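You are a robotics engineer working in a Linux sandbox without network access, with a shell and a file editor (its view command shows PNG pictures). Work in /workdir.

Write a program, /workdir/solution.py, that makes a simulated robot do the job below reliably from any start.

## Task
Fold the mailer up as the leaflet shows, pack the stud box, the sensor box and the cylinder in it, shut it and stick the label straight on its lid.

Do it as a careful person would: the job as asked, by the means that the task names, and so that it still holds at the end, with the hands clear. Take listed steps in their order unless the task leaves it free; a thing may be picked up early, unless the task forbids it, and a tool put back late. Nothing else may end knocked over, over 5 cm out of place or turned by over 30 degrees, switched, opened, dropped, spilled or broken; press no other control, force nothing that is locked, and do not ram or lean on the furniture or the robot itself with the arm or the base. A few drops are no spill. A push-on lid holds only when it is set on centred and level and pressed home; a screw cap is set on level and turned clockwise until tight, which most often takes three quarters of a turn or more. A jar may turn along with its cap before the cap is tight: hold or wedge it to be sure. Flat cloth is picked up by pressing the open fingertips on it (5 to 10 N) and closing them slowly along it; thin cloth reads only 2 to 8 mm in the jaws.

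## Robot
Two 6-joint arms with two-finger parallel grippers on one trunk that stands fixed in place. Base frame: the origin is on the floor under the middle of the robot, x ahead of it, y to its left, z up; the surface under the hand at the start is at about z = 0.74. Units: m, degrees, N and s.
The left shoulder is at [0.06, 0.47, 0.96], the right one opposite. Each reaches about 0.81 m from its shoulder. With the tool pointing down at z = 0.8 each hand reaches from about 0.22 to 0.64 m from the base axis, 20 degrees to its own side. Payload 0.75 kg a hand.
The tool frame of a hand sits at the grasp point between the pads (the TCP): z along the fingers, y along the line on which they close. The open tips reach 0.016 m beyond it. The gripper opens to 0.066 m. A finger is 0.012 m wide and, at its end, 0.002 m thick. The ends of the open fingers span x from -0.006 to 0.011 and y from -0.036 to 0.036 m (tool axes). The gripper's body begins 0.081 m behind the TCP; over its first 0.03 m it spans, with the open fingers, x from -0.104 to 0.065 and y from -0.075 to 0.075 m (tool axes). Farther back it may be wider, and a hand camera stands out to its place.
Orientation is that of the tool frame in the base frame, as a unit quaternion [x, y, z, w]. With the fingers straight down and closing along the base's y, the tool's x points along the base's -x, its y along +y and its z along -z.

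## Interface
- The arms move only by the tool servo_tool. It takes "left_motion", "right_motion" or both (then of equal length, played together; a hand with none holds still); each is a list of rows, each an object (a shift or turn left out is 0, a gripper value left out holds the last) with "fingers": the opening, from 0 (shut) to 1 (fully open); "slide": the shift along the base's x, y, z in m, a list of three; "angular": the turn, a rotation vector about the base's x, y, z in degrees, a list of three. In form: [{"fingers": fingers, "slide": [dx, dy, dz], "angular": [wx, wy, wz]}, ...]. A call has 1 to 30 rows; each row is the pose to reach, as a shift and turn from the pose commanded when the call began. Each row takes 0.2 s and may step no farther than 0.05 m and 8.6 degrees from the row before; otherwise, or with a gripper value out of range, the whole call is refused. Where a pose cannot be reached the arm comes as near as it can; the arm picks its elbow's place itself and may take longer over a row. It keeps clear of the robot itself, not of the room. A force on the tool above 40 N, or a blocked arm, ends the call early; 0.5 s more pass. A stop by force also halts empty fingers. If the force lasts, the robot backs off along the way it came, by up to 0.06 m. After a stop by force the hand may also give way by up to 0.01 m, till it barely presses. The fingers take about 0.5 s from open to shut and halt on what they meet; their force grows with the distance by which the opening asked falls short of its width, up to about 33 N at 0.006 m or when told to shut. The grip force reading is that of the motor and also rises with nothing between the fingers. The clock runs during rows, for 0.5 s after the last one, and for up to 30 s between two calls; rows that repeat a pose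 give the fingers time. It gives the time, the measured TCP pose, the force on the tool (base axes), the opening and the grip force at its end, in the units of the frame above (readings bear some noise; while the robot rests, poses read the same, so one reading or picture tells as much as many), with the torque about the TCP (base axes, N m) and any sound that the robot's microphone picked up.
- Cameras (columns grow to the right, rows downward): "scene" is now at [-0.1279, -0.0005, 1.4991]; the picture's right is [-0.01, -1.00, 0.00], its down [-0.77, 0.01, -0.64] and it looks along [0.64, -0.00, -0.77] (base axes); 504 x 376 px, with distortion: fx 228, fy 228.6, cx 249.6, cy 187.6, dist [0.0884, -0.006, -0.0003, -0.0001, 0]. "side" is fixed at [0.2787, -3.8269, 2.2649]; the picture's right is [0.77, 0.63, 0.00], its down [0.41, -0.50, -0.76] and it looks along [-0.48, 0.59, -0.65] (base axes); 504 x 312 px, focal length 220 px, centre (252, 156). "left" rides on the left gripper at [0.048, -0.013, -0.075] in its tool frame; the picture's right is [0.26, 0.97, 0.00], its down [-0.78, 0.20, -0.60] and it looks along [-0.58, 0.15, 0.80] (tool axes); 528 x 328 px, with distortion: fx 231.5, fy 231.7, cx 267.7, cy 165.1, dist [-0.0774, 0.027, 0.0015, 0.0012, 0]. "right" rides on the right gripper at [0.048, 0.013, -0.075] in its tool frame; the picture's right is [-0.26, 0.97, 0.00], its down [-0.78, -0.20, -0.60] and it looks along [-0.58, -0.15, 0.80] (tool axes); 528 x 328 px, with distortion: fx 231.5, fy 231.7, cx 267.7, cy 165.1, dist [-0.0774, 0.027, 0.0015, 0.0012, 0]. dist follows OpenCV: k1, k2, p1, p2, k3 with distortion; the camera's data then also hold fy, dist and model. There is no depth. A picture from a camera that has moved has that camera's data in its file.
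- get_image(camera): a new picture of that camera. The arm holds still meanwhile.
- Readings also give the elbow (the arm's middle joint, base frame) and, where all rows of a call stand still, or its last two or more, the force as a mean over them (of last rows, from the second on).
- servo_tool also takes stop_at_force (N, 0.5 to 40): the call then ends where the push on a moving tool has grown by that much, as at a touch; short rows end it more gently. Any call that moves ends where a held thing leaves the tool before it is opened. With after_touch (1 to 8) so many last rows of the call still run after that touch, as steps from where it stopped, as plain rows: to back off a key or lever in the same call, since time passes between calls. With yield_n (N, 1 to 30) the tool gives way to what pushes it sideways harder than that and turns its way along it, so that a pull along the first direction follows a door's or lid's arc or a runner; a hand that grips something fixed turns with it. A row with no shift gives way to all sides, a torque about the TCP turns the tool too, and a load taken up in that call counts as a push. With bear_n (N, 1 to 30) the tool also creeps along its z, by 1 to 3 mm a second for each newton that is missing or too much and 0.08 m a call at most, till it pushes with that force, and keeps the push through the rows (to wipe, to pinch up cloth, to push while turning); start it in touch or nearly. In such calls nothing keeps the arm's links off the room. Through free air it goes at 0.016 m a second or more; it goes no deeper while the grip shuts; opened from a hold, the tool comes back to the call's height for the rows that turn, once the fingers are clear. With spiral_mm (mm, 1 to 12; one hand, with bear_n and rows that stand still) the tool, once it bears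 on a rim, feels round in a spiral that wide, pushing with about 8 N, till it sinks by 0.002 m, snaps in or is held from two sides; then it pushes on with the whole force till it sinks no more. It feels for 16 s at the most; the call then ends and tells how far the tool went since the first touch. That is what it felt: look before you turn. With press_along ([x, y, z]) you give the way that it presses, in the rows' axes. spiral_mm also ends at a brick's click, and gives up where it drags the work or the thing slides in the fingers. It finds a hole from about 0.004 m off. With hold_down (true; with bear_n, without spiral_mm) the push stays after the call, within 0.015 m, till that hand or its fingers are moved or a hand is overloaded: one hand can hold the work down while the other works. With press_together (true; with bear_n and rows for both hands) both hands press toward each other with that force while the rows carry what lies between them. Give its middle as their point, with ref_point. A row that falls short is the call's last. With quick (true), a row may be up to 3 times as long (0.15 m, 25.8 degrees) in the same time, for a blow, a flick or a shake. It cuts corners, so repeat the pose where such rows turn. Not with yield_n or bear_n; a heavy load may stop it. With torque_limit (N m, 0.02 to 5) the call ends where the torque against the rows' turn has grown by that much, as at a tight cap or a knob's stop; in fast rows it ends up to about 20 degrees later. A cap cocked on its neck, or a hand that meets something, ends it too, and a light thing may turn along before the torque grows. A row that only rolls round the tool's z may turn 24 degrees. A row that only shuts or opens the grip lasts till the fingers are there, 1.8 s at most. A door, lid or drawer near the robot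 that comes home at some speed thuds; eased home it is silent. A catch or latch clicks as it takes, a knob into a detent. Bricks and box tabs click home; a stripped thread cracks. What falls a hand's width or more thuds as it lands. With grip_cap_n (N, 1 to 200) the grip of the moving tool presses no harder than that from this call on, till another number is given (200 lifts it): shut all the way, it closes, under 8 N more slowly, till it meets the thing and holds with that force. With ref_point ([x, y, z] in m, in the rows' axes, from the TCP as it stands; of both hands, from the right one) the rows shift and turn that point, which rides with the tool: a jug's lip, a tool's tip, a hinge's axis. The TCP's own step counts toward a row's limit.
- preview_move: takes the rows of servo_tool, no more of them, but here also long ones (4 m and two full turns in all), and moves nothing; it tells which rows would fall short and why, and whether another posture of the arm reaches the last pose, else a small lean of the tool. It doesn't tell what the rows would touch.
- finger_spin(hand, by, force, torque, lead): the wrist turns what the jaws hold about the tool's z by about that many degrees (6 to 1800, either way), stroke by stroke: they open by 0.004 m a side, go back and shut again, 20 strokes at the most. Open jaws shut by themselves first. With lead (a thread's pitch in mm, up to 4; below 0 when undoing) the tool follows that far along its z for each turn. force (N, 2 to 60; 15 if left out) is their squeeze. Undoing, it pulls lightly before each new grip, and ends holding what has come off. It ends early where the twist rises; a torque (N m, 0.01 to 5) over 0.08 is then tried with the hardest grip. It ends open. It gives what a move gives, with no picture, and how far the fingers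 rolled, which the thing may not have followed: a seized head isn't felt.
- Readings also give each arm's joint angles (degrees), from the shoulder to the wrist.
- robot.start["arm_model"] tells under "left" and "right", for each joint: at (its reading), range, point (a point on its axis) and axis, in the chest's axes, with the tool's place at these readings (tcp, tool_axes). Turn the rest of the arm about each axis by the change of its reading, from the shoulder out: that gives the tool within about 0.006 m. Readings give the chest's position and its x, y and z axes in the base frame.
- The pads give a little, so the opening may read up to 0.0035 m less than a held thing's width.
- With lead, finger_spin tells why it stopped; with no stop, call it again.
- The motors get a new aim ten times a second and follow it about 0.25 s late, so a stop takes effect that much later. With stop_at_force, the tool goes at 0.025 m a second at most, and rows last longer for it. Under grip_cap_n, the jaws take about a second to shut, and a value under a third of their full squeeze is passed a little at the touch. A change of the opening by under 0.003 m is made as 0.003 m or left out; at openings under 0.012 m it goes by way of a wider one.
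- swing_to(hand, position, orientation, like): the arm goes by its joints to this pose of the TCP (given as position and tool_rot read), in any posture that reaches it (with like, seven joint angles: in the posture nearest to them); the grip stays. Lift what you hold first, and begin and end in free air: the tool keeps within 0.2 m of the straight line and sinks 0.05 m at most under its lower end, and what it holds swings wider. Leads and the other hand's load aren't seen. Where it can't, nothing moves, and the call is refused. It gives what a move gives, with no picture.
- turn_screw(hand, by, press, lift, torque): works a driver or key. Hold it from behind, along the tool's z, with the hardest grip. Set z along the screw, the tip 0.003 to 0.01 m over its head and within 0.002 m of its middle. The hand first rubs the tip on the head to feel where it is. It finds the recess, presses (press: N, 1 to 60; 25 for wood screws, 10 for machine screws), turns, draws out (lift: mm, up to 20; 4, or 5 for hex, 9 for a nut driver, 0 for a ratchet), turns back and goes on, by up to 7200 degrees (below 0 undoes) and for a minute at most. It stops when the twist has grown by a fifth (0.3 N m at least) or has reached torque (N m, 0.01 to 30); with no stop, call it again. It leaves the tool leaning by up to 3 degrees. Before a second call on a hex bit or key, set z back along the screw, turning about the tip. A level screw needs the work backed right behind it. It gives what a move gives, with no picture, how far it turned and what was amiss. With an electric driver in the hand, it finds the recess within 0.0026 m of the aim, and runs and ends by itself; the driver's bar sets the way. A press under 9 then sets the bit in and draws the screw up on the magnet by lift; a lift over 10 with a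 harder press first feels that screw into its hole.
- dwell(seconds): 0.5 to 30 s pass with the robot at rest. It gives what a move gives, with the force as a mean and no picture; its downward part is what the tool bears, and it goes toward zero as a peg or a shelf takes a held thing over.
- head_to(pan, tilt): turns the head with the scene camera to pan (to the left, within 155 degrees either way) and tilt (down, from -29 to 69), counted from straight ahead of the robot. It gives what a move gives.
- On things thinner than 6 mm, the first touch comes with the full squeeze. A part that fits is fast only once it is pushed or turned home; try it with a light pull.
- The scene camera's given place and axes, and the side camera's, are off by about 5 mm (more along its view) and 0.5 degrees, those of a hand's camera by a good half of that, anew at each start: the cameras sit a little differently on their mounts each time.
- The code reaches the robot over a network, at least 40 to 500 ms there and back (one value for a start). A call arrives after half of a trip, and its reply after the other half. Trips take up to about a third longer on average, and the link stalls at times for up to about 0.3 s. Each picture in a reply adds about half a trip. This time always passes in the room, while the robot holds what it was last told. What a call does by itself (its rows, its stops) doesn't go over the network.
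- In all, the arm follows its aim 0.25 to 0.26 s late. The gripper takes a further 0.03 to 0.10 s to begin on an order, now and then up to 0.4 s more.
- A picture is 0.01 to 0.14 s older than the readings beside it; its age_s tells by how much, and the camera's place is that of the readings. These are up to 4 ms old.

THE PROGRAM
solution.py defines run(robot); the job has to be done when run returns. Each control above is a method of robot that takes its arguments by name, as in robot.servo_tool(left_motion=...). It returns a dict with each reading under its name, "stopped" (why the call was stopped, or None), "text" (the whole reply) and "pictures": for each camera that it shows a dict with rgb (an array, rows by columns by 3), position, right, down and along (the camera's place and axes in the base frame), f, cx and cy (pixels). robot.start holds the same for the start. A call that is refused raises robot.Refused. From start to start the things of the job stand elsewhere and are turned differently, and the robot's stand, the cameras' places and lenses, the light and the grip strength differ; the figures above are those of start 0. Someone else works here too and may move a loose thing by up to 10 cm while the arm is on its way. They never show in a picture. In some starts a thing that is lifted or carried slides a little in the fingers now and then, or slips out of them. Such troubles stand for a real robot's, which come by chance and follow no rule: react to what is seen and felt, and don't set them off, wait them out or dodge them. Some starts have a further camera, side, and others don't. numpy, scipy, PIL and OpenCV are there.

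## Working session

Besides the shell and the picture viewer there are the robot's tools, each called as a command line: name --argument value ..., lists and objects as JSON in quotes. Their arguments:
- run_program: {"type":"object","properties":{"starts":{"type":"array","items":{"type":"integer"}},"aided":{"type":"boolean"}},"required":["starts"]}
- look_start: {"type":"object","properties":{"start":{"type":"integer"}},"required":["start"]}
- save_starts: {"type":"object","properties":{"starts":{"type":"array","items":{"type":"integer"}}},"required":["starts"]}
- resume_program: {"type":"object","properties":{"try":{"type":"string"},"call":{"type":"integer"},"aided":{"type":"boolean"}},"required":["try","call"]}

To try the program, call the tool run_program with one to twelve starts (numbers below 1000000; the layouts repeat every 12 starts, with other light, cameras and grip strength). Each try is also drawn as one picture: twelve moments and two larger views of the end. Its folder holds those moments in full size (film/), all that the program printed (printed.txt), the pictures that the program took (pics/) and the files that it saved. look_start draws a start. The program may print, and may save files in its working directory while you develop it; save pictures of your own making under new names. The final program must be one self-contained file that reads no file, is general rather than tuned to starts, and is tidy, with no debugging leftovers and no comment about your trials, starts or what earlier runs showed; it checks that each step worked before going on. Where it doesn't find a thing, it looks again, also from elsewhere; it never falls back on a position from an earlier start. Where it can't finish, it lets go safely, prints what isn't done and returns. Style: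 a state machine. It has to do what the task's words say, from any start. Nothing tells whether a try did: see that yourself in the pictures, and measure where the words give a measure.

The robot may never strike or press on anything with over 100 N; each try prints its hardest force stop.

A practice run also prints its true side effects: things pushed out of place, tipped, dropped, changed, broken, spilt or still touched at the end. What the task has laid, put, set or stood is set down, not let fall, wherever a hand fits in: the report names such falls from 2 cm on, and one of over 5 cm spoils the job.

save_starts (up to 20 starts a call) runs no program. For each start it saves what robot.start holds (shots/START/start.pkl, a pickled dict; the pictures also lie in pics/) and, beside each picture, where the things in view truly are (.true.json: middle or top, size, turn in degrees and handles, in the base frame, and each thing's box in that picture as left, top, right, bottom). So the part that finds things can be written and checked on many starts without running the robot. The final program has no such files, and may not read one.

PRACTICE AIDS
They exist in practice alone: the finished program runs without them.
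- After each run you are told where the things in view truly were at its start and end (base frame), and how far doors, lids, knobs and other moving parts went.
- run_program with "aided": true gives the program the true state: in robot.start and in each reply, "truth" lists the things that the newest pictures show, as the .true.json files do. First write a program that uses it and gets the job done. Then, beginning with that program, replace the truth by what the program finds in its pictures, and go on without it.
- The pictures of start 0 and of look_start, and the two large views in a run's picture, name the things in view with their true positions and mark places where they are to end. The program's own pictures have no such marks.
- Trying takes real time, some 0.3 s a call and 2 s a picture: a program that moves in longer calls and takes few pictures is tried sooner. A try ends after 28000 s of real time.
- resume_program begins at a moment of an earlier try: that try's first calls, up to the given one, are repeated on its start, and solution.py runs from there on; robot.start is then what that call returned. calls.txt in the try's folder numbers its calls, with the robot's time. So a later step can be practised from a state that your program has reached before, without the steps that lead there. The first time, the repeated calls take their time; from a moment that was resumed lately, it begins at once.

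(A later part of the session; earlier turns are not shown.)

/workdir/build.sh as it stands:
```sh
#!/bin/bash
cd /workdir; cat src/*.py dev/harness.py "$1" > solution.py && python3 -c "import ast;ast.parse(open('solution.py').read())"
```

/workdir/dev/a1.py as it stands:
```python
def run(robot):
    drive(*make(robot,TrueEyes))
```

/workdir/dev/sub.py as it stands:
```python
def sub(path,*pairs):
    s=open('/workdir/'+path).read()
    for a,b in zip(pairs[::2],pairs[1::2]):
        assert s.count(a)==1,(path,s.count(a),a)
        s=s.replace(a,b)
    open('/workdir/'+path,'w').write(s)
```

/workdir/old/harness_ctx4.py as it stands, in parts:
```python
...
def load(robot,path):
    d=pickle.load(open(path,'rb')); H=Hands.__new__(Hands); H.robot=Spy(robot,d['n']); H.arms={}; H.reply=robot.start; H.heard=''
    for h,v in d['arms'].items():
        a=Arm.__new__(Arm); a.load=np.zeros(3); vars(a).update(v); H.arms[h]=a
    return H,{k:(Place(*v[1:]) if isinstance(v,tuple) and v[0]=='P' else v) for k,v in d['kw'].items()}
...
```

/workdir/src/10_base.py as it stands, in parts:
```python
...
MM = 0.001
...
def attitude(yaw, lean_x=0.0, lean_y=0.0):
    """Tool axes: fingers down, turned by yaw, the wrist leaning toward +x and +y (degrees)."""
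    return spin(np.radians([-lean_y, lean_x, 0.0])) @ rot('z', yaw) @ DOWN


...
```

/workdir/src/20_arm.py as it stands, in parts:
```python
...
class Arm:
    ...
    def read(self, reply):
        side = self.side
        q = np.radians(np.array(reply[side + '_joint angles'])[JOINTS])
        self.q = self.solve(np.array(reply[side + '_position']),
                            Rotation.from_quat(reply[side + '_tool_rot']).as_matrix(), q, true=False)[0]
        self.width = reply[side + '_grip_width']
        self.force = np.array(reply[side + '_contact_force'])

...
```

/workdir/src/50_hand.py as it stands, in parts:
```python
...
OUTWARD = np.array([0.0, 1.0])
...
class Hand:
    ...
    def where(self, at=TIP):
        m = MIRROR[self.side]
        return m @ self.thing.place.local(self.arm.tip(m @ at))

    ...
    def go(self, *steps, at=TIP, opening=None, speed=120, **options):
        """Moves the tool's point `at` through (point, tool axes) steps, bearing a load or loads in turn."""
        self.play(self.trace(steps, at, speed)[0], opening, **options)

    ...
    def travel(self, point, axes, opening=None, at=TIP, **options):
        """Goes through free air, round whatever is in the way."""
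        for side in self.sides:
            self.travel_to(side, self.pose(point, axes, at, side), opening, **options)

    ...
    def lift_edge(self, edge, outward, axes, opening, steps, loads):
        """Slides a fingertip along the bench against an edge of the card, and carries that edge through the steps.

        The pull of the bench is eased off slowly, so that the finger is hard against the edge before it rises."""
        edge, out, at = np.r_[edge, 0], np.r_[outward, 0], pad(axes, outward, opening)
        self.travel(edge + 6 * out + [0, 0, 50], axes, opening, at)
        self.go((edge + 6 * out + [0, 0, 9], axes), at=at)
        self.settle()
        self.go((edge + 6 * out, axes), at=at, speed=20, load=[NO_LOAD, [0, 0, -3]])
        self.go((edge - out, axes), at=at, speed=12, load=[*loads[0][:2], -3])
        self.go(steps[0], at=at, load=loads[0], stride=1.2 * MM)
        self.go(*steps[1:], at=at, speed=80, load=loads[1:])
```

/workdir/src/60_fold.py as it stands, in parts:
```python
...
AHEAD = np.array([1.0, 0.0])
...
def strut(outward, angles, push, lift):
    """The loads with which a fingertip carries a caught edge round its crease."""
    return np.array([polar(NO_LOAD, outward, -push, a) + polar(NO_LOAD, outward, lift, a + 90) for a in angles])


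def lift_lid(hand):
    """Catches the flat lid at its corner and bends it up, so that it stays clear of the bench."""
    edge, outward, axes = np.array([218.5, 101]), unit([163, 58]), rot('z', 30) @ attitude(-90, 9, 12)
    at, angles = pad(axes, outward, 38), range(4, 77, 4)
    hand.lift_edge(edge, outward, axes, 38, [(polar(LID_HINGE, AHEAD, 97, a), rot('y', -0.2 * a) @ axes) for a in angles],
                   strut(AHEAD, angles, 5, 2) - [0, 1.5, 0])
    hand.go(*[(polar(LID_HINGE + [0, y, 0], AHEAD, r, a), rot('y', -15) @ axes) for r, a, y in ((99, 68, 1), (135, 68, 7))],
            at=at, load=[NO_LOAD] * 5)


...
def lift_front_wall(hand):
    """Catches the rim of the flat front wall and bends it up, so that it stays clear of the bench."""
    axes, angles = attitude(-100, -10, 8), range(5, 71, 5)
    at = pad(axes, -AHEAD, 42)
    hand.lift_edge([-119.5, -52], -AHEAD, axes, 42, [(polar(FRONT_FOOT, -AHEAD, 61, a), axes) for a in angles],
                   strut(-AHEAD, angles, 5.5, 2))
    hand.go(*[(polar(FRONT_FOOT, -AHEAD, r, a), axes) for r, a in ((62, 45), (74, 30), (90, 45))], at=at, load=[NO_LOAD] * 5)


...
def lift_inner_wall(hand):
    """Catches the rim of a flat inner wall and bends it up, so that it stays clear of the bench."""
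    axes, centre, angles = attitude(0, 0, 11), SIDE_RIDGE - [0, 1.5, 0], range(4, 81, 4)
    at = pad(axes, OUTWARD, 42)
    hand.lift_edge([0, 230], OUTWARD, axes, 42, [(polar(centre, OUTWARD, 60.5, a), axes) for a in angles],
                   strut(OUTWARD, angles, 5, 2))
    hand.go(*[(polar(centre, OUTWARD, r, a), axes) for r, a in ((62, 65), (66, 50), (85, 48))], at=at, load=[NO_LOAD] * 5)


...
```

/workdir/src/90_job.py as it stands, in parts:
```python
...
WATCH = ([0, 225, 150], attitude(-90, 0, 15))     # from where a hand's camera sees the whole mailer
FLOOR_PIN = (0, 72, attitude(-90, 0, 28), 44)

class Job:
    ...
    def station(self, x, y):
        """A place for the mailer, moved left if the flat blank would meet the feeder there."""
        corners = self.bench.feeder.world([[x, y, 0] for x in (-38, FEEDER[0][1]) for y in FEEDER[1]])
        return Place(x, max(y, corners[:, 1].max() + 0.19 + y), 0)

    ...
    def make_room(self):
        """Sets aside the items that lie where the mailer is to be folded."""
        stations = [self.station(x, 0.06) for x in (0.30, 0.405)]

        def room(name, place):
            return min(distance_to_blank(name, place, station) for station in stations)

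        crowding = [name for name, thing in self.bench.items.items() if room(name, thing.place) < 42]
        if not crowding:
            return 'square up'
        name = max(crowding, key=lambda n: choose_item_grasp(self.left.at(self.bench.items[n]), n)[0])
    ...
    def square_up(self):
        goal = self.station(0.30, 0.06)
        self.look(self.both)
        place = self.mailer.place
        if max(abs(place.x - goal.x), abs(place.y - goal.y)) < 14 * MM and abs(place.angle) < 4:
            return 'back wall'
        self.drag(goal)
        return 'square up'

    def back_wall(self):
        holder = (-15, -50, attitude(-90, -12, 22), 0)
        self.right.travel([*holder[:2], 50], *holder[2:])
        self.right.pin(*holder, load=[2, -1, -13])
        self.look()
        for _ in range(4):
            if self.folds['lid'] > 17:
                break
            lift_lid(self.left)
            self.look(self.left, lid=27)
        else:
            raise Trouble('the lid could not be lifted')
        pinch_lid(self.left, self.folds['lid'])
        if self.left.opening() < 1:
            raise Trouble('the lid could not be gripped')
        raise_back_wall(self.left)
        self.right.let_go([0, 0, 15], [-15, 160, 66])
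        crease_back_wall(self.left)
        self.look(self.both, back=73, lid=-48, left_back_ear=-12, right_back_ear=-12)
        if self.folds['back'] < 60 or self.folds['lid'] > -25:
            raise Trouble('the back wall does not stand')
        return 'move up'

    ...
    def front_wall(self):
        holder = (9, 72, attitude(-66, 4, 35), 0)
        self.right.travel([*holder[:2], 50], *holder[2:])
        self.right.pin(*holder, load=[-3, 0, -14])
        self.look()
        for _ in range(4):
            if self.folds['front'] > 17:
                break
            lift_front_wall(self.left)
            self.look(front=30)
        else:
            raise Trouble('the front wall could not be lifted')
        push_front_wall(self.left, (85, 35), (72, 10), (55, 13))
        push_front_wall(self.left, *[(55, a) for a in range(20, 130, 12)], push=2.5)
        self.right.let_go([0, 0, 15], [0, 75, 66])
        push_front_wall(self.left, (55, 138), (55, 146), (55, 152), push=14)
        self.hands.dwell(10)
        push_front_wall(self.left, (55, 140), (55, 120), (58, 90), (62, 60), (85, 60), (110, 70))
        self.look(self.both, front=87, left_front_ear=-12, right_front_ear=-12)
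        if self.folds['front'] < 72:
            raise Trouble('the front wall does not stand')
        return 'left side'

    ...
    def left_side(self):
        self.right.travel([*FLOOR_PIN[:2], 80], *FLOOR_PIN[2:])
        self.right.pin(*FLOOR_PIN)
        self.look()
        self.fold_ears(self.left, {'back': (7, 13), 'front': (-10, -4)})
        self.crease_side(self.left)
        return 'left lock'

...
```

resume_program --try "071_start8" --call 103 --aided true

```text
start 8: the program ran to its end; ended at 257 s after 85 calls; force stops 0; side effects: spares box is still touched; picture: runs/072_start8/film.png
truly, at the start (base frame, m): mailer middle [0.322, 0.077, 0.741], turned -45.0 degrees; stud box middle [0.286, 0.408, 0.749], turned -96.0 degrees; mailer inside top [0.324, 0.079, 0.743], turned -45.0 degrees; sensor box middle [0.374, 0.439, 0.748], turned 115.0 degrees; cylinder middle [0.496, 0.471, 0.748], turned -9.0 degrees; label middle [0.491, -0.303, 0.815], turned -74.0 degrees; mailer front wall middle [0.26, 0.014, 0.741], turned to 0.0 degrees (shut 90.0, open 0.0); mailer right front ear middle [0.346, -0.069, 0.741], turned to -0.0 degrees (shut 90.0, open 0.0); mailer right outer wall middle [0.414, -0.015, 0.741], turned to -0.0 degrees (shut 90.0, open 0.0); mailer right wall top middle [0.439, -0.039, 0.741], turned to 0.0 degrees (shut 90.0, open 0.0); mailer back wall middle [0.384, 0.139, 0.741], turned to -0.0 degrees (shut 90.0, open 0.0); mailer left outer wall middle [0.229, 0.168, 0.741], turned to -0.0 degrees (shut 90.0, open 0.0); mailer right back ear middle [0.468, 0.054, 0.741], turned to 0.0 degrees (shut 90.0, open 0.0); mailer right inner wall middle [0.463, -0.063, 0.741], turned to 0.0 degrees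 (shut 90.0, open 0.0); mailer left back ear middle [0.297, 0.223, 0.741], turned to 0.0 degrees (shut 90.0, open 0.0); mailer left lid wing middle [0.366, 0.278, 0.741], turned to 0.0 degrees (shut 90.0, open 0.0)
truly, at the end (base frame, m): mailer middle [0.406, 0.062, 0.741], turned -92.0 degrees; stud box middle [0.286, 0.408, 0.749], turned -96.0 degrees; mailer inside top [0.41, 0.062, 0.743], turned -92.0 degrees; sensor box middle [0.374, 0.439, 0.748], turned 115.0 degrees; label middle [0.491, -0.303, 0.815], turned -74.0 degrees; mailer right outer wall middle [0.402, -0.068, 0.741], turned to 0.0 degrees (shut 90.0, open 0.0); mailer front wall middle [0.318, 0.065, 0.742], turned to 0.0 degrees (shut 90.0, open 0.0); mailer right back ear middle [0.473, -0.059, 0.769], turned to -16.4 degrees (shut 90.0, open 0.0); mailer right front ear middle [0.316, -0.055, 0.742], turned to 0.1 degrees (shut 90.0, open 0.0); mailer right wall top middle [0.401, -0.103, 0.742], turned to 0.4 degrees (shut 90.0, open 0.0); mailer back wall middle [0.471, 0.06, 0.772], turned to 75.2 degrees (shut 90.0, open 0.0); mailer right inner wall middle [0.4, -0.137, 0.742], turned to -0.0 degrees (shut 90.0, open 0.0); mailer right lid wing middle [0.525, -0.052, 0.827], turned to 0.0 degrees (shut 90.0, open 0.0); mailer lid middle [0.528, 0.058, 0.827], turned to -48.7 degrees (shut 90.0, open 0.0); mailer left front ear middle [0.323, 0.184, 0.742], turned to 0.0 degrees (shut 90.0, open 0.0); mailer left back ear middle [0.481, 0.179, 0.769], turned to -16.4 degrees (shut 90.0, open 0.0)
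truly, parts that move: mailer front wall turns from 90 (shut) to 0 (open) degrees: 0 at the start, 0 to 9.7 on the way, 0 at the end; mailer right front ear turns from 90 (shut) to 0 (open) degrees: -0 at the start, -0 to 0.1 on the way, 0.1 at the end; mailer right outer wall turns from 90 (shut) to 0 (open) degrees: -0 at the start, -0 to 0.1 on the way, 0 at the end; mailer right wall top turns from 90 (shut) to 0 (open) degrees: 0 at the start, 0 to 0.5 on the way, 0.4 at the end; mailer back wall turns from 90 (shut) to 0 (open) degrees: -0 at the start, -0 to 132.7 on the way, 75.2 at the end; mailer left outer wall turns from 90 (shut) to 0 (open) degrees: -0 at the start, -0 to 0.2 on the way, 0.1 at the end; mailer right back ear turns from 90 (shut) to 0 (open) degrees: 0 at the start, -36 to 0.1 on the way, -16.4 at the end; mailer right inner wall turns from 90 (shut) to 0 (open) degrees: 0 at the start, 0 to 0 on the way, -0 at the end
-96 -11 12 4 4 top 6.9 last 0.0
-100 -10 8 8 2 top 9.6 last 9.6
-100 -20 8 6 2 top 6.2 last 0.0
-90 -10 0 6 2 top 9.7 last 9.7
-96 -11 12 10 3 top 8.0 last 8.0
```

```bash
cd /workdir; grep -v "travel\|SEE" runs/072_start8/log.txt | cut -c1-170; ls runs/072_start8/pics | head -30
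```

```text
105 run.pin m(0,0,2,a0,t0)  | r(10,-72,14)e(1,-0,2)f(-2,-1,3)w0
108 run.pin m(0,0,1,a0,t0)  | r(9,-71,8)e(0,1,4)f(-5,-4,6)w0
109 pin.press m(0,0,1,a0,t0)  | r(9,-71,7)e(1,1,3)f(2,-5,24)w0
TRIAL -96 -11 12 4 4
114 <module>.run m(0,1,1,a0,t0)  | l(-104,-55,15)e(1,-2,2)f(-0,-2,2)w42
118 <module>.run m(0,1,1,a0,t0)  | l(-106,-53,7)e(-1,1,2)f(-1,2,14)w42
119 <module>.run m(0,1,1,a0,t0)  | l(-100,-54,7)e(-2,-0,2)f(-10,8,9)w43
120 <module>.run m(0,1,1,a0,t0)  | l(-97,-53,8)e(-0,0,-1)f(-5,0,-4)w43
   a 3 front 1.1 pad [-117.6  -51.7    3.3]
122 <module>.run m(0,1,1,a0,t0) fr=4 | l(-97,-54,11)e(-0,0,-1)f(-5,-0,-5)w43
   a 6 front 3.6 pad [-117.4  -51.8    6.6]
123 <module>.run m(0,1,1,a0,t0) fr=7 | l(-97,-54,14)e(-0,0,-1)f(-6,-2,-5)w43
   a 9 front 6.9 pad [-117.   -51.7   10. ]
124 <module>.run m(0,1,1,a0,t0) fr=0 | l(-86,-51,23)e(10,3,4)f(-0,0,-2)w42
   a 12 front 0.0 pad [-106.6  -49.4   18.4]
125 <module>.run m(0,1,1,a0,t0)  | l(-105,-54,21)e(-1,-0,0)f(3,-6,-3)w42
TRIAL -100 -10 8 8 2
130 <module>.run m(0,0,1,a0,t0)  | l(-106,-58,15)e(-1,-2,1)f(1,-1,2)w42
134 <module>.run m(0,0,1,a0,t0)  | l(-104,-56,6)e(1,-0,2)f(-4,6,5)w42
135 <module>.run m(0,0,1,a0,t0)  | l(-97,-54,6)e(1,1,2)f(-13,6,4)w43
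136 <module>.run m(1,0,1,a0,t0)  | l(-97,-54,7)e(0,1,-1)f(-11,2,-3)w43
   a 3 front 1.4 pad [-117.2  -51.     3.4]
138 <module>.run m(1,0,1,a0,t0) fr=3 | l(-96,-54,10)e(0,1,-2)f(-10,-2,-4)w44
   a 6 front 3.2 pad [-116.9  -50.8    5.8]
139 <module>.run m(1,0,1,a0,t0) fr=5 | l(-96,-54,11)e(0,1,-4)f(-9,-0,-4)w44
   a 9 front 5.2 pad [-116.6  -51.     7.6]
140 <module>.run m(1,0,1,a0,t0) fr=7 | l(-96,-54,14)e(-0,1,-4)f(-10,-2,-4)w44
   a 12 front 7.4 pad [-116.3  -51.1   10.4]
141 <module>.run m(1,0,1,a-1,t0) fr=10 | l(-96,-54,17)e(-1,1,-5)f(-10,-0,-5)w43
   a 15 front 9.6 pad [-116.2  -50.6   12.7]
142 <module>.run m(1,0,1,a-1,t0) fr=0 | l(-103,-54,25)e(1,1,1)f(4,-6,-2)w42
TRIAL -100 -20 8 6 2
147 <module>.run m(0,0,1,a0,t0)  | l(-105,-56,20)e(1,-1,3)f(-1,0,2)w42
149 <module>.run m(0,0,1,a0,t0)  | l(-107,-55,10)e(-1,0,3)f(-1,2,11)w42
150 <module>.run m(0,0,1,a0,t0)  | l(-99,-55,10)e(0,-0,3)f(-10,6,7)w43
151 <module>.run m(0,0,1,a0,t0) fr=2 | l(-98,-54,12)e(-0,1,0)f(-6,-2,-5)w43
   a 3 front 2.0 pad [-117.5  -51.5    4.9]
153 <module>.run m(0,0,1,a0,t0) fr=4 | l(-98,-54,15)e(-0,1,-0)f(-7,-2,-4)w43
   a 6 front 4.4 pad [-117.3  -51.1    7.3]
154 <module>.run m(0,0,1,a0,t0)  | l(-98,-54,17)e(-0,1,-2)f(-7,-3,-5)w43
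   a 9 front 6.2 pad [-117.2  -50.8    9.5]
155 <module>.run m(1,1,1,a0,t0) fr=0 | l(-86,-49,24)e(11,6,2)f(-1,1,-3)w42
   a 12 front 0.0 pad [-105.   -46.5   16. ]
156 <module>.run m(1,1,1,a0,t0)  | l(-106,-54,22)e(-1,1,-1)f(2,-5,-3)w42
TRIAL -90 -10 0 6 2
161 <module>.run m(0,0,1,a0,t0)  | l(-105,-50,13)e(-1,2,0)f(-0,-1,2)w42
163 <module>.run m(0,0,1,a0,t0)  | l(-104,-53,5)e(0,-2,1)f(-4,7,6)w42
164 <module>.run m(0,0,1,a0,t0)  | l(-96,-52,5)e(2,0,1)f(-9,6,6)w43
165 <module>.run m(0,0,1,a0,t0)  | l(-96,-52,6)e(1,0,-2)f(-6,-2,-4)w43
   a 3 front 0.9 pad [-116.3  -51.4    2.6]
167 <module>.run m(0,0,1,a0,t0) fr=3 | l(-95,-51,8)e(1,1,-3)f(-7,-0,-4)w43
   a 6 front 3.0 pad [-115.8  -51.2    4.7]
168 <module>.run m(1,0,1,a0,t0) fr=5 | l(-95,-51,11)e(1,1,-4)f(-7,-1,-4)w43
   a 9 front 5.0 pad [-115.7  -51.1    7.1]
169 <module>.run m(1,0,1,a0,t0) fr=7 | l(-95,-51,13)e(1,1,-5)f(-5,-1,-4)w43
   a 12 front 7.1 pad [-115.7  -51.2    9.3]
170 <module>.run m(1,0,1,a0,t0) fr=10 | l(-95,-51,16)e(0,1,-5)f(-7,-2,-5)w43
   a 15 front 9.7 pad [-115.2  -50.9   12.1]
171 <module>.run m(1,0,1,a0,t0) fr=0 | l(-104,-54,22)e(-1,-2,-1)f(3,-7,-3)w42
TRIAL -96 -11 12 10 3
176 <module>.run m(0,0,1,a0,t0)  | l(-105,-54,14)e(-0,-0,1)f(0,-1,2)w42
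177 <module>.run m(0,0,1,a0,t0)  | l(-105,-52,7)e(-0,1,2)f(-7,12,14)w42
178 <module>.run m(0,0,1,a0,t0)  | l(-97,-53,7)e(1,1,2)f(-16,9,10)w44
179 <module>.run m(0,0,1,a0,t0)  | l(-97,-52,8)e(0,2,-1)f(-12,1,-4)w44
   a 3 front 0.7 pad [-117.1  -50.4    3.3]
181 <module>.run m(0,0,1,a0,t0) fr=2 | l(-96,-51,10)e(0,2,-3)f(-12,0,-4)w44
   a 6 front 2.5 pad [-116.8  -49.8    5.4]
182 <module>.run m(1,0,1,a-1,t0)  | l(-96,-51,11)e(-0,2,-5)f(-12,1,-4)w44
   a 9 front 3.8 pad [-116.8  -49.8    6.5]
183 <module>.run m(1,0,1,a-1,t0) fr=6 | l(-96,-51,13)e(-0,2,-6)f(-12,1,-5)w44
   a 12 front 5.5 pad [-116.4  -49.7    8.3]
184 <module>.run m(1,0,1,a-1,t0) fr=8 | l(-95,-51,16)e(-0,2,-6)f(-13,0,-5)w44
   a 15 front 8.0 pad [-115.9  -49.7   11.2]
185 <module>.run m(1,0,1,a-1,t0) fr=0 | l(-103,-53,23)e(1,1,-1)f(3,-4,-3)w42
129_scene.json
129_scene.png
136_left.json
136_left.png
137_right.json
137_right.png
138_scene.json
138_scene.png
148_left.json
148_left.png
153_left.json
153_left.png
154_right.json
154_right.png
155_scene.json
155_scene.png
164_left.json
164_left.png
171_left.json
171_left.png
172_right.json
172_right.png
173_scene.json
173_scene.png
180_left.json
180_left.png
186_left.json
186_left.png
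187_right.json
187_right.png
```

```bash
cd /workdir; cut -c1-190 runs/071_start4/log.txt | sed -n '1,200p' | grep -v "travel_to" | sed -n '1,75p'; python3 - <<'EOF'
import pickle,glob
for s in (0,4,8,11):
    for f in sorted(glob.glob('runs/071_start%d/see_*.pkl'%s)):
        d=pickle.load(open(f,'rb'))
        if d['tag']=='mailer': print(s,d['n'],[round(x,3) for x in d['mailer']],end='; ')
    print()
EOF
```

```text
=== survey call 0 t=0
cal (0.2971, 0.1442, 30.5) ([(0.2963, 0.1465, 30.2)], {'left': 5, 'right': 5}, np.float64(4.740964728176861)) (0.2930, 0.1460, 31.0)
=== make room call 25 t=43
   item stud box (0.2603, 0.3695, -54.0) True
28 make_room.take_item m(0,0,1,a1,t0)  | l(81,210,28)e(-1,-1,-2)f(1,-1,3)w66
31 make_room.take_item m(0,0,1,a1,t0)  | l(82,212,7)e(1,1,1)f(0,-1,3)w66
32 take_item.grip m(0,0,1,a1,t0)  | l(82,212,7)e(1,1,1)f(0,-0,12)w50
33 step.make_room m(0,0,1,a1,t0)  | l(83,213,32)e(2,2,-2)f(-1,-0,-7)w50
34 step.make_room m(0,0,1,a1,t0)  | l(250,196,14)e(-4,5,-2)f(-3,1,0)w50
38 step.make_room m(0,0,1,a1,t0)  | l(254,192,7)e(-1,0,0)f(1,-1,3)w50
39 release_item.grip m(0,0,1,a1,t0)  | l(254,192,6)e(-1,0,-1)f(0,-0,2)w65
40 release_item.back_off m(0,0,1,a1,t0)  | l(253,192,91)e(-1,1,-1)f(0,0,-3)w65
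   item stud box (0.4193, 0.4385, -54.0) True
=== make room call 41 t=68
=== square up call 41 t=68
47 SEE  m(0,0,1,a1,t0)  | r(0,-224,147)e(0,1,-3)f(-7,-2,-1)w66
50 square_up.drag m(0,0,1,a0,t0)  | l(0,131,13)e(0,1,1)f(0,0,3)w0 r(-0,-130,10)e(-0,-0,-2)f(2,0,1)w0
52 square_up.drag m(0,0,1,a0,t0)  | l(-0,129,5)e(-0,-1,1)f(-1,5,7)w0 r(1,-129,4)e(1,1,0)f(-6,-4,5)w0
53 drag.press m(0,0,1,a0,t0)  | l(-0,129,4)e(0,-1,0)f(-1,2,14)w0 r(2,-129,4)e(2,1,0)f(-2,-0,9)w0
54 square_up.drag m(-32,-69,1,a-29,t0)  | l(39,27,4)e(-1,2,0)f(-3,8,12)w0 r(-121,-180,3)e(1,-3,-1)f(6,2,2)w0
55 let_go.relax m(-33,-70,1,a-29,t0)  | l(39,27,5)e(-1,-0,0)f(2,-4,-1)w0 r(-119,-180,5)e(3,0,2)f(-1,-1,2)w0
56 drag.let_go m(-33,-70,2,a-29,t0)  | l(37,30,53)e(-2,2,-1)f(-1,0,-4)w0 r(-120,-181,50)e(1,-1,-4)f(-1,-0,-3)w0
=== square up call 56 t=99
61 SEE  m(4,9,2,a2,t0)  | r(0,-223,148)e(1,2,-2)f(3,4,-2)w0
=== back wall call 61 t=104
63 back_wall.pin m(0,0,2,a0,t0)  | r(-14,51,10)e(1,1,-2)f(1,-1,1)w0
67 back_wall.pin m(0,0,2,a0,t0)  | r(-14,50,4)e(1,0,0)f(-4,-7,2)w0
68 pin.press m(0,0,1,a0,t0)  | r(-14,51,3)e(1,1,-1)f(-0,3,8)w0
71 SEE  m(0,0,1,a0,t0)  | r(-14,51,3)e(1,1,-1)f(-0,3,8)w0
73 lift_lid.lift_edge m(0,0,1,a0,t0)  | l(208,94,12)e(-0,0,-0)f(-2,-0,2)w38
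74 lift_lid.lift_edge m(0,0,1,a0,t0)  | l(208,94,5)e(0,0,2)f(1,2,13)w37
75 lift_lid.lift_edge m(0,0,1,a0,t0)  | l(204,93,5)e(3,1,2)f(15,-2,-1)w39
76 lift_lid.lift_edge m(-1,0,1,a-1,t0) ba=2 | l(203,93,12)e(3,2,1)f(14,0,-3)w39
77 lift_lid.lift_edge m(-2,1,1,a0,t0) ba=-0 Lw=10 li=76 | l(127,93,96)e(0,2,2)f(7,1,4)w39
78 back_wall.lift_lid m(-2,1,1,a0,t0) Lw=0 li=32 | l(154,98,123)e(1,-0,-2)f(-0,1,-3)w38
82 SEE li m(-1,1,1,a0,t0)  | l(-1,225,149)e(-1,-0,-1)f(4,-3,-2)w38
84 back_wall.pinch_lid m(0,0,1,a-1,t0) ba=7 li=63 | l(124,87,102)e(2,1,-0)f(-4,4,-0)w66
85 pinch_lid.grip m(0,0,1,a-1,t0) Lw=4 li=77 | l(126,87,102)e(4,1,-0)f(3,2,0)w4
86 back_wall.raise_back_wall m(-1,1,1,a1,t0) ba=108 Lw=7 li=-50 | l(82,91,140)e(6,5,-1)f(12,-2,-1)w5
87 back_wall.raise_back_wall m(-1,1,1,a1,t0) ba=131 Lw=-0 li=-69 | l(56,91,129)e(12,5,8)f(13,3,8)w3
   [88] right hand out of reach, approached as far as the arm can: row 1 (row 1: the arm would meet the robot's body; short by 0.014 m and 2.0 degrees)
88 let_go.relax m(-1,1,1,a1,t0)  | r(-18,52,3)e(0,0,-0)f(-6,-6,10)w0
Traceback (most recent call last):
  File "solution.py", line 1808, in drive
    state=job.step(state) if retry and (retry is True or state in retry) else getattr(job,state.replace(' ','_'))()
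                                                                              ~~~~~~~~~~~~~~~~~~~~~~~~~~~~~~~~~~~^^
  File "solution.py", line 1415, in back_wall
    self.right.let_go([0, 0, 15], [-15, 160, 66])
    ~~~~~~~~~~~~~~~~~^^^^^^^^^^^^^^^^^^^^^^^^^^^^
  File "solution.py", line 868, in let_go
    self.relax()
    ~~~~~~~~~~^^
  File "solution.py", line 858, in relax
    self.play({side: [self.hands[side].q.copy()] for side in self.sides}, load=NO_LOAD)
    ~~~~~~~~~^^^^^^^^^^^^^^^^^^^^^^^^^^^^^^^^^^^^^^^^^^^^^^^^^^^^^^^^^^^^^^^^^^^^^^^^^^
  File "solution.py", line 803, in play
    self.hands.play(plans, fingers, loads, **options)
    ~~~~~~~~~~~~~~~^^^^^^^^^^^^^^^^^^^^^^^^^^^^^^^^^^
  File "solution.py", line 1796, in played
    try: play(self,plans,*a,**k)
         ~~~~^^^^^^^^^^^^^^^^^^^
  File "solution.py", line 302, in play
    aims = aims[self.send(aims, **options):]
                ~~~~~~~~~^^^^^^^^^^^^^^^^^
  File "solution.py", line 336, in send
    raise Trouble('a move was cut short (%s)' % stopped)
<run_path>.Trouble: a move was cut short (out of reach)

0 64 [np.float64(0.328), np.float64(0.063), np.float64(-18.293)]; 0 80 [0.3, np.float64(0.068), 0]; 0 88 [np.float64(0.311), np.float64(0.068), -1.0]; 0 99 [np.float64(0.311), np.float64(0.069), -1.0]; 0 118 [np.float64(0.311), np.float64(0.069), -1.0]; 0 134 [0.405, np.float64(0.068), 0]; 0 141 [np.float64(0.404), np.float64(0.068), 1.0]; 0 154 [np.float64(0.404), np.float64(0.069), 1.0]; 0 167 [np.float64(0.406), np.float64(0.07), 0.0]; 0 180 [np.float64(0.406), np.float64(0.07), 0.0]; 0 191 [np.float64(0.406), np.float64(0.07), -1.0]; 
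4 47 [np.float64(0.296), np.float64(0.146), np.float64(30.225)]; 4 61 [0.3, 0.06, 0]; 4 71 [np.float64(0.304), np.float64(0.069), 2.0]; 4 82 [np.float64(0.304), np.float64(0.069), 2.0]; 
8 30 [np.float64(0.322), np.float64(0.077), np.float64(45.459)]; 8 46 [0.3, 0.06, 0]; 8 56 [np.float64(0.307), np.float64(0.061), 1.0]; 8 68 [np.float64(0.307), np.float64(0.062), 1.0]; 8 87 [np.float64(0.307), np.float64(0.062), 1.0]; 8 103 [0.405, 0.06, 0]; 8 113 [np.float64(0.403), np.float64(0.06), 0.0]; 8 126 [np.float64(0.404), np.float64(0.06), 0.0]; 8 139 [np.float64(0.408), np.float64(0.061), -2.0]; 8 151 [np.float64(0.409), np.float64(0.061), -3.0]; 8 164 [np.float64(0.41), np.float64(0.061), -4.0]; 
11 72 [np.float64(0.307), np.float64(0.044), np.float64(1.632)]; 11 88 [0.3, 0.06, 0]; 11 98 [np.float64(0.3), np.float64(0.06), -1.0]; 11 112 [np.float64(0.3), np.float64(0.06), -1.0]; 11 126 [np.float64(0.3), np.float64(0.061), -1.0]; 11 145 [np.float64(0.3), np.float64(0.061), -1.0]; 11 161 [0.405, 0.06, 0]; 11 169 [np.float64(0.397), np.float64(0.059), -1.0]; 11 179 [np.float64(0.398), np.float64(0.06), -1.0]; 11 191 [np.float64(0.401), np.float64(0.06), -1.0]; 11 204 [np.float64(0.402), np.float64(0.06), -2.0]; 11 217 [np.float64(0.404), np.float64(0.06), -3.0]; 
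```

```bash
cd /workdir; python3 - <<'EOF'
import json,glob,collections
names=collections.Counter()
for n in range(12):
    fs=glob.glob('shots/%d/pics/*.true.json'%n)
    T={}
    for f in fs:
        for t in json.load(open(f)): T[t['name']]=t
    names.update(k for k in T if not k.startswith('mailer '))
    print(n,{k:([round(x,3) for x in v.get('centre',v.get('top'))],v.get('yaw')) for k,v in T.items() if k in('mailer','label') or 'leaf' in k or 'spare' in k})
print(names)
EOF
cat dev/top.py; cat dev/lib.py; cat mont.py
```

```text
exec(open('/workdir/dev/lib.py').read())
ims=[]
for n in range(12):
    v=View(start(n)['pictures']['scene'])
    x,y=np.meshgrid(np.arange(.92,.12,-.003),np.arange(.78,-.6,-.003),indexing='ij')
    im=np.clip(v.resample(np.stack([x,y,x*0+TABLE],-1))*1.5,0,255).astype(np.uint8)[...,::-1].copy()
    px=lambda p:(int((.78-p[1])/.003),int((.92-p[0])/.003))
    for a in (.2,.4,.6,.8): cv2.line(im,px((a,.78)),px((a,-.6)),(90,90,90))
    for a in (-.4,-.2,0,.2,.4,.6): cv2.line(im,px((.12,a)),px((.92,a)),(90,90,90))
    cv2.polylines(im,[np.array([px(p) for p in Place(.30,.06,0).world(np.c_[BLANK,BLANK[:,0]*0])])],True,(0,255,0))
    cv2.putText(im,str(n),(3,15),0,.6,(0,255,255)); ims.append(im)
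cv2.imwrite('/workdir/pics/top12.png',np.vstack([np.hstack(ims[i:i+4]) for i in (0,4,8)]))
import glob,pickle,json,sys
for f in sorted(glob.glob('/workdir/src/*.py')): exec(compile(open(f).read(),f,'exec'))
np.set_printoptions(precision=1, suppress=True, linewidth=200)
def start(n): return pickle.load(open('/workdir/shots/%d/start.pkl'%n,'rb'))
def truth(n,cam='scene'):
    d=json.load(open('/workdir/shots/%d/pics/000_%s.true.json'%(n,cam)))
    return {t['name']:t for t in [v for v in d.values() if isinstance(v,list)][0]}
import sys,glob
from PIL import Image,ImageDraw
# usage: mont.py out cols scale rot files...
out,cols,sc,rot=sys.argv[1],int(sys.argv[2]),float(sys.argv[3]),int(sys.argv[4])
fs=sys.argv[5:]
ims=[]
for f in fs:
    im=Image.open(f).convert('RGB')
    if rot and 'scene' not in f: im=im.rotate(rot,expand=True)
    im=im.resize((int(im.width*sc),int(im.height*sc)),Image.LANCZOS)
    ImageDraw.Draw(im).text((3,3),f.split('/')[-1],fill=(255,255,0))
    ims.append(im)
w=max(i.width for i in ims);h=max(i.height for i in ims)
W=Image.new('RGB',(w*cols,h*((len(ims)+cols-1)//cols)))
for i,im in enumerate(ims): W.paste(im,((i%cols)*w,(i//cols)*h))
W.save(out)Traceback (most recent call last):
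  File "<stdin>", line 7, in <module>
TypeError: string indices must be integers, not 'str'
```

View /workdir/runs/072_start8/film.png

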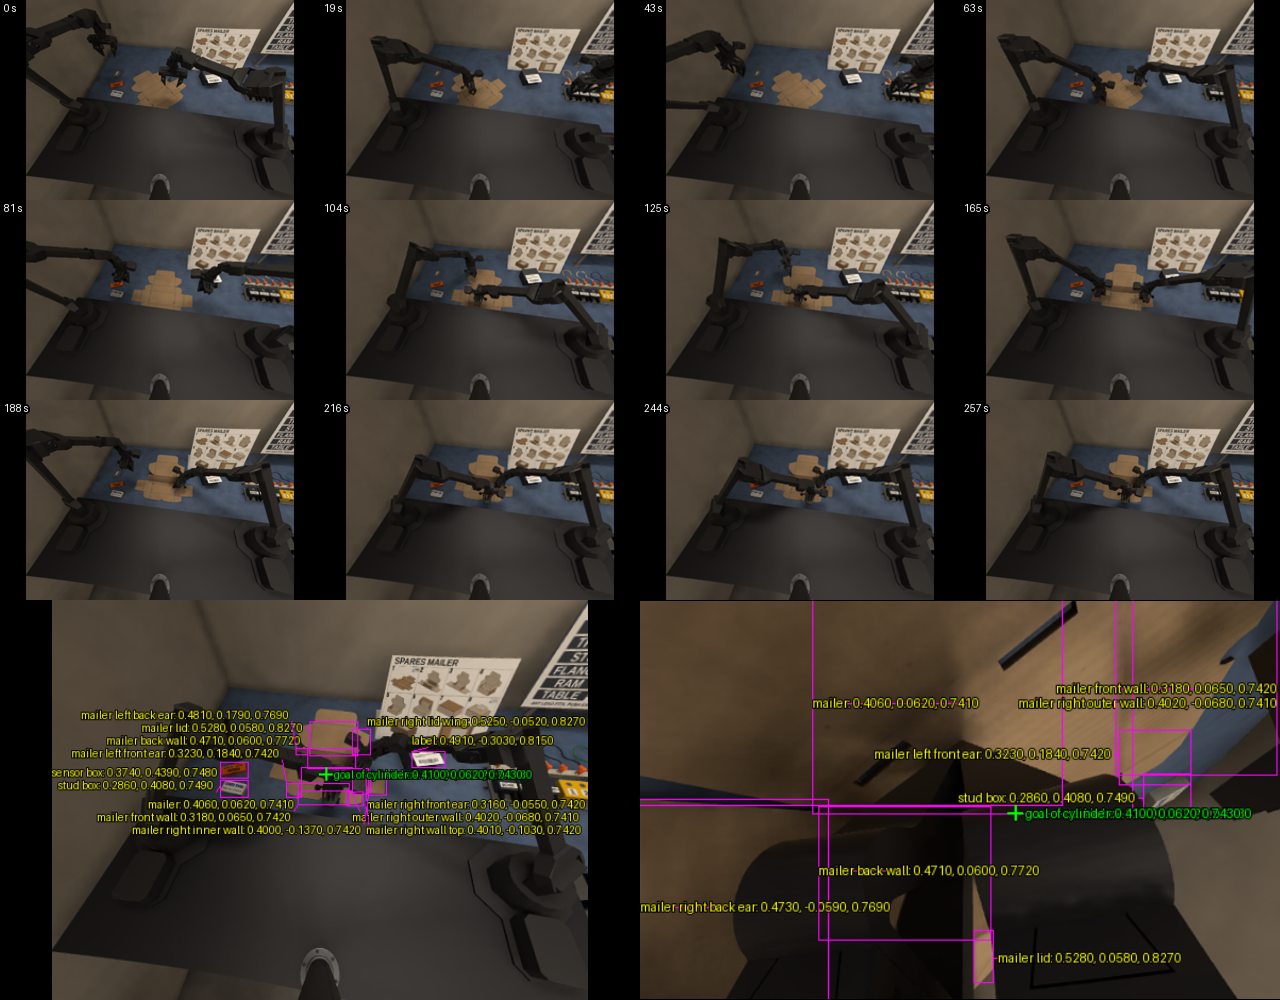

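```bash
cd /workdir; python3 dev/top.py; python3 -c "
from PIL import Image
im=Image.open('/workdir/pics/top12.png'); print(im.size)"
```

```text
(1840, 801)
```

View /workdir/pics/top12.png

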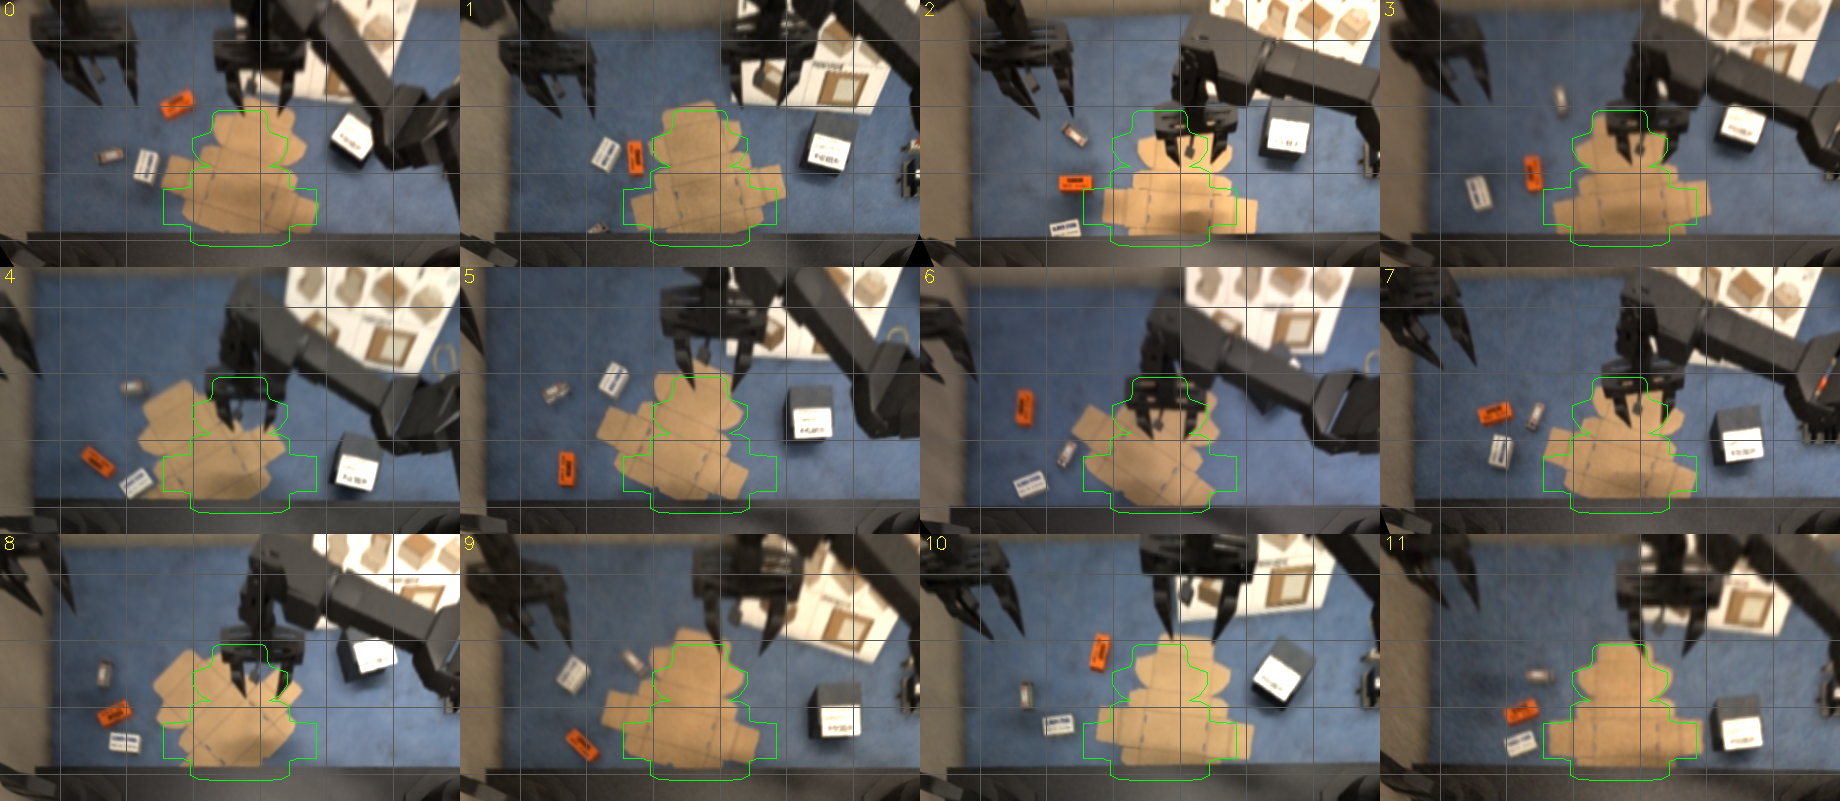

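```bash
cd /workdir
python3 - <<'EOF'
exec(open('/workdir/dev/sub.py').read())
sub('src/50_hand.py',"""        self.go(*steps[1:], at=at, speed=80, load=loads[1:])""",
"""        found = out * np.clip((self.where(at) - steps[0][0]) @ out, -4, 4)
        self.go(*[(point + found, axes) for point, axes in steps[1:]], at=at, speed=50, load=loads[1:])""")
sub('src/60_fold.py',"strut(AHEAD, angles, 5, 2) - [0, 1.5, 0]","strut(AHEAD, angles, 8, 2) - [0, 2.5, 0]",
"axes, angles = attitude(-100, -10, 8), range(5, 71, 5)","axes, angles = attitude(-92, -10, 4), range(4, 71, 4)",
"strut(-AHEAD, angles, 5.5, 2))","strut(-AHEAD, angles, 11, 3))",
"strut(OUTWARD, angles, 5, 2))","strut(OUTWARD, angles, 8, 2))")
sub('src/90_job.py',"for x in (0.30, 0.405)","for x in (0.315, 0.405)","goal = self.station(0.30, 0.06)","goal = self.station(0.315, 0.06)",
"if max(abs(place.x - goal.x), abs(place.y - goal.y)) < 14 * MM and abs(place.angle) < 4:","if max(abs(place.x - goal.x), abs(place.y - goal.y) / 2) < 8 * MM and abs(place.angle) < 4:",
"load=[2, -1, -13]","load=[4, -1, -20]","load=[-3, 0, -14]","load=[-7, 0, -26]",
"FLOOR_PIN = (0, 72, attitude(-90, 0, 28), 44)","FLOOR_PIN = (0, 72, attitude(-90, 0, 28), 44, (0, -4, -20))")
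sub('src/90_job.py',"self.right.travel([*FLOOR_PIN[:2], 80], *FLOOR_PIN[2:])","self.right.travel([*FLOOR_PIN[:2], 80], *FLOOR_PIN[2:4])")
EOF
./build.sh dev/a1.py
```

```text
(no output)
```

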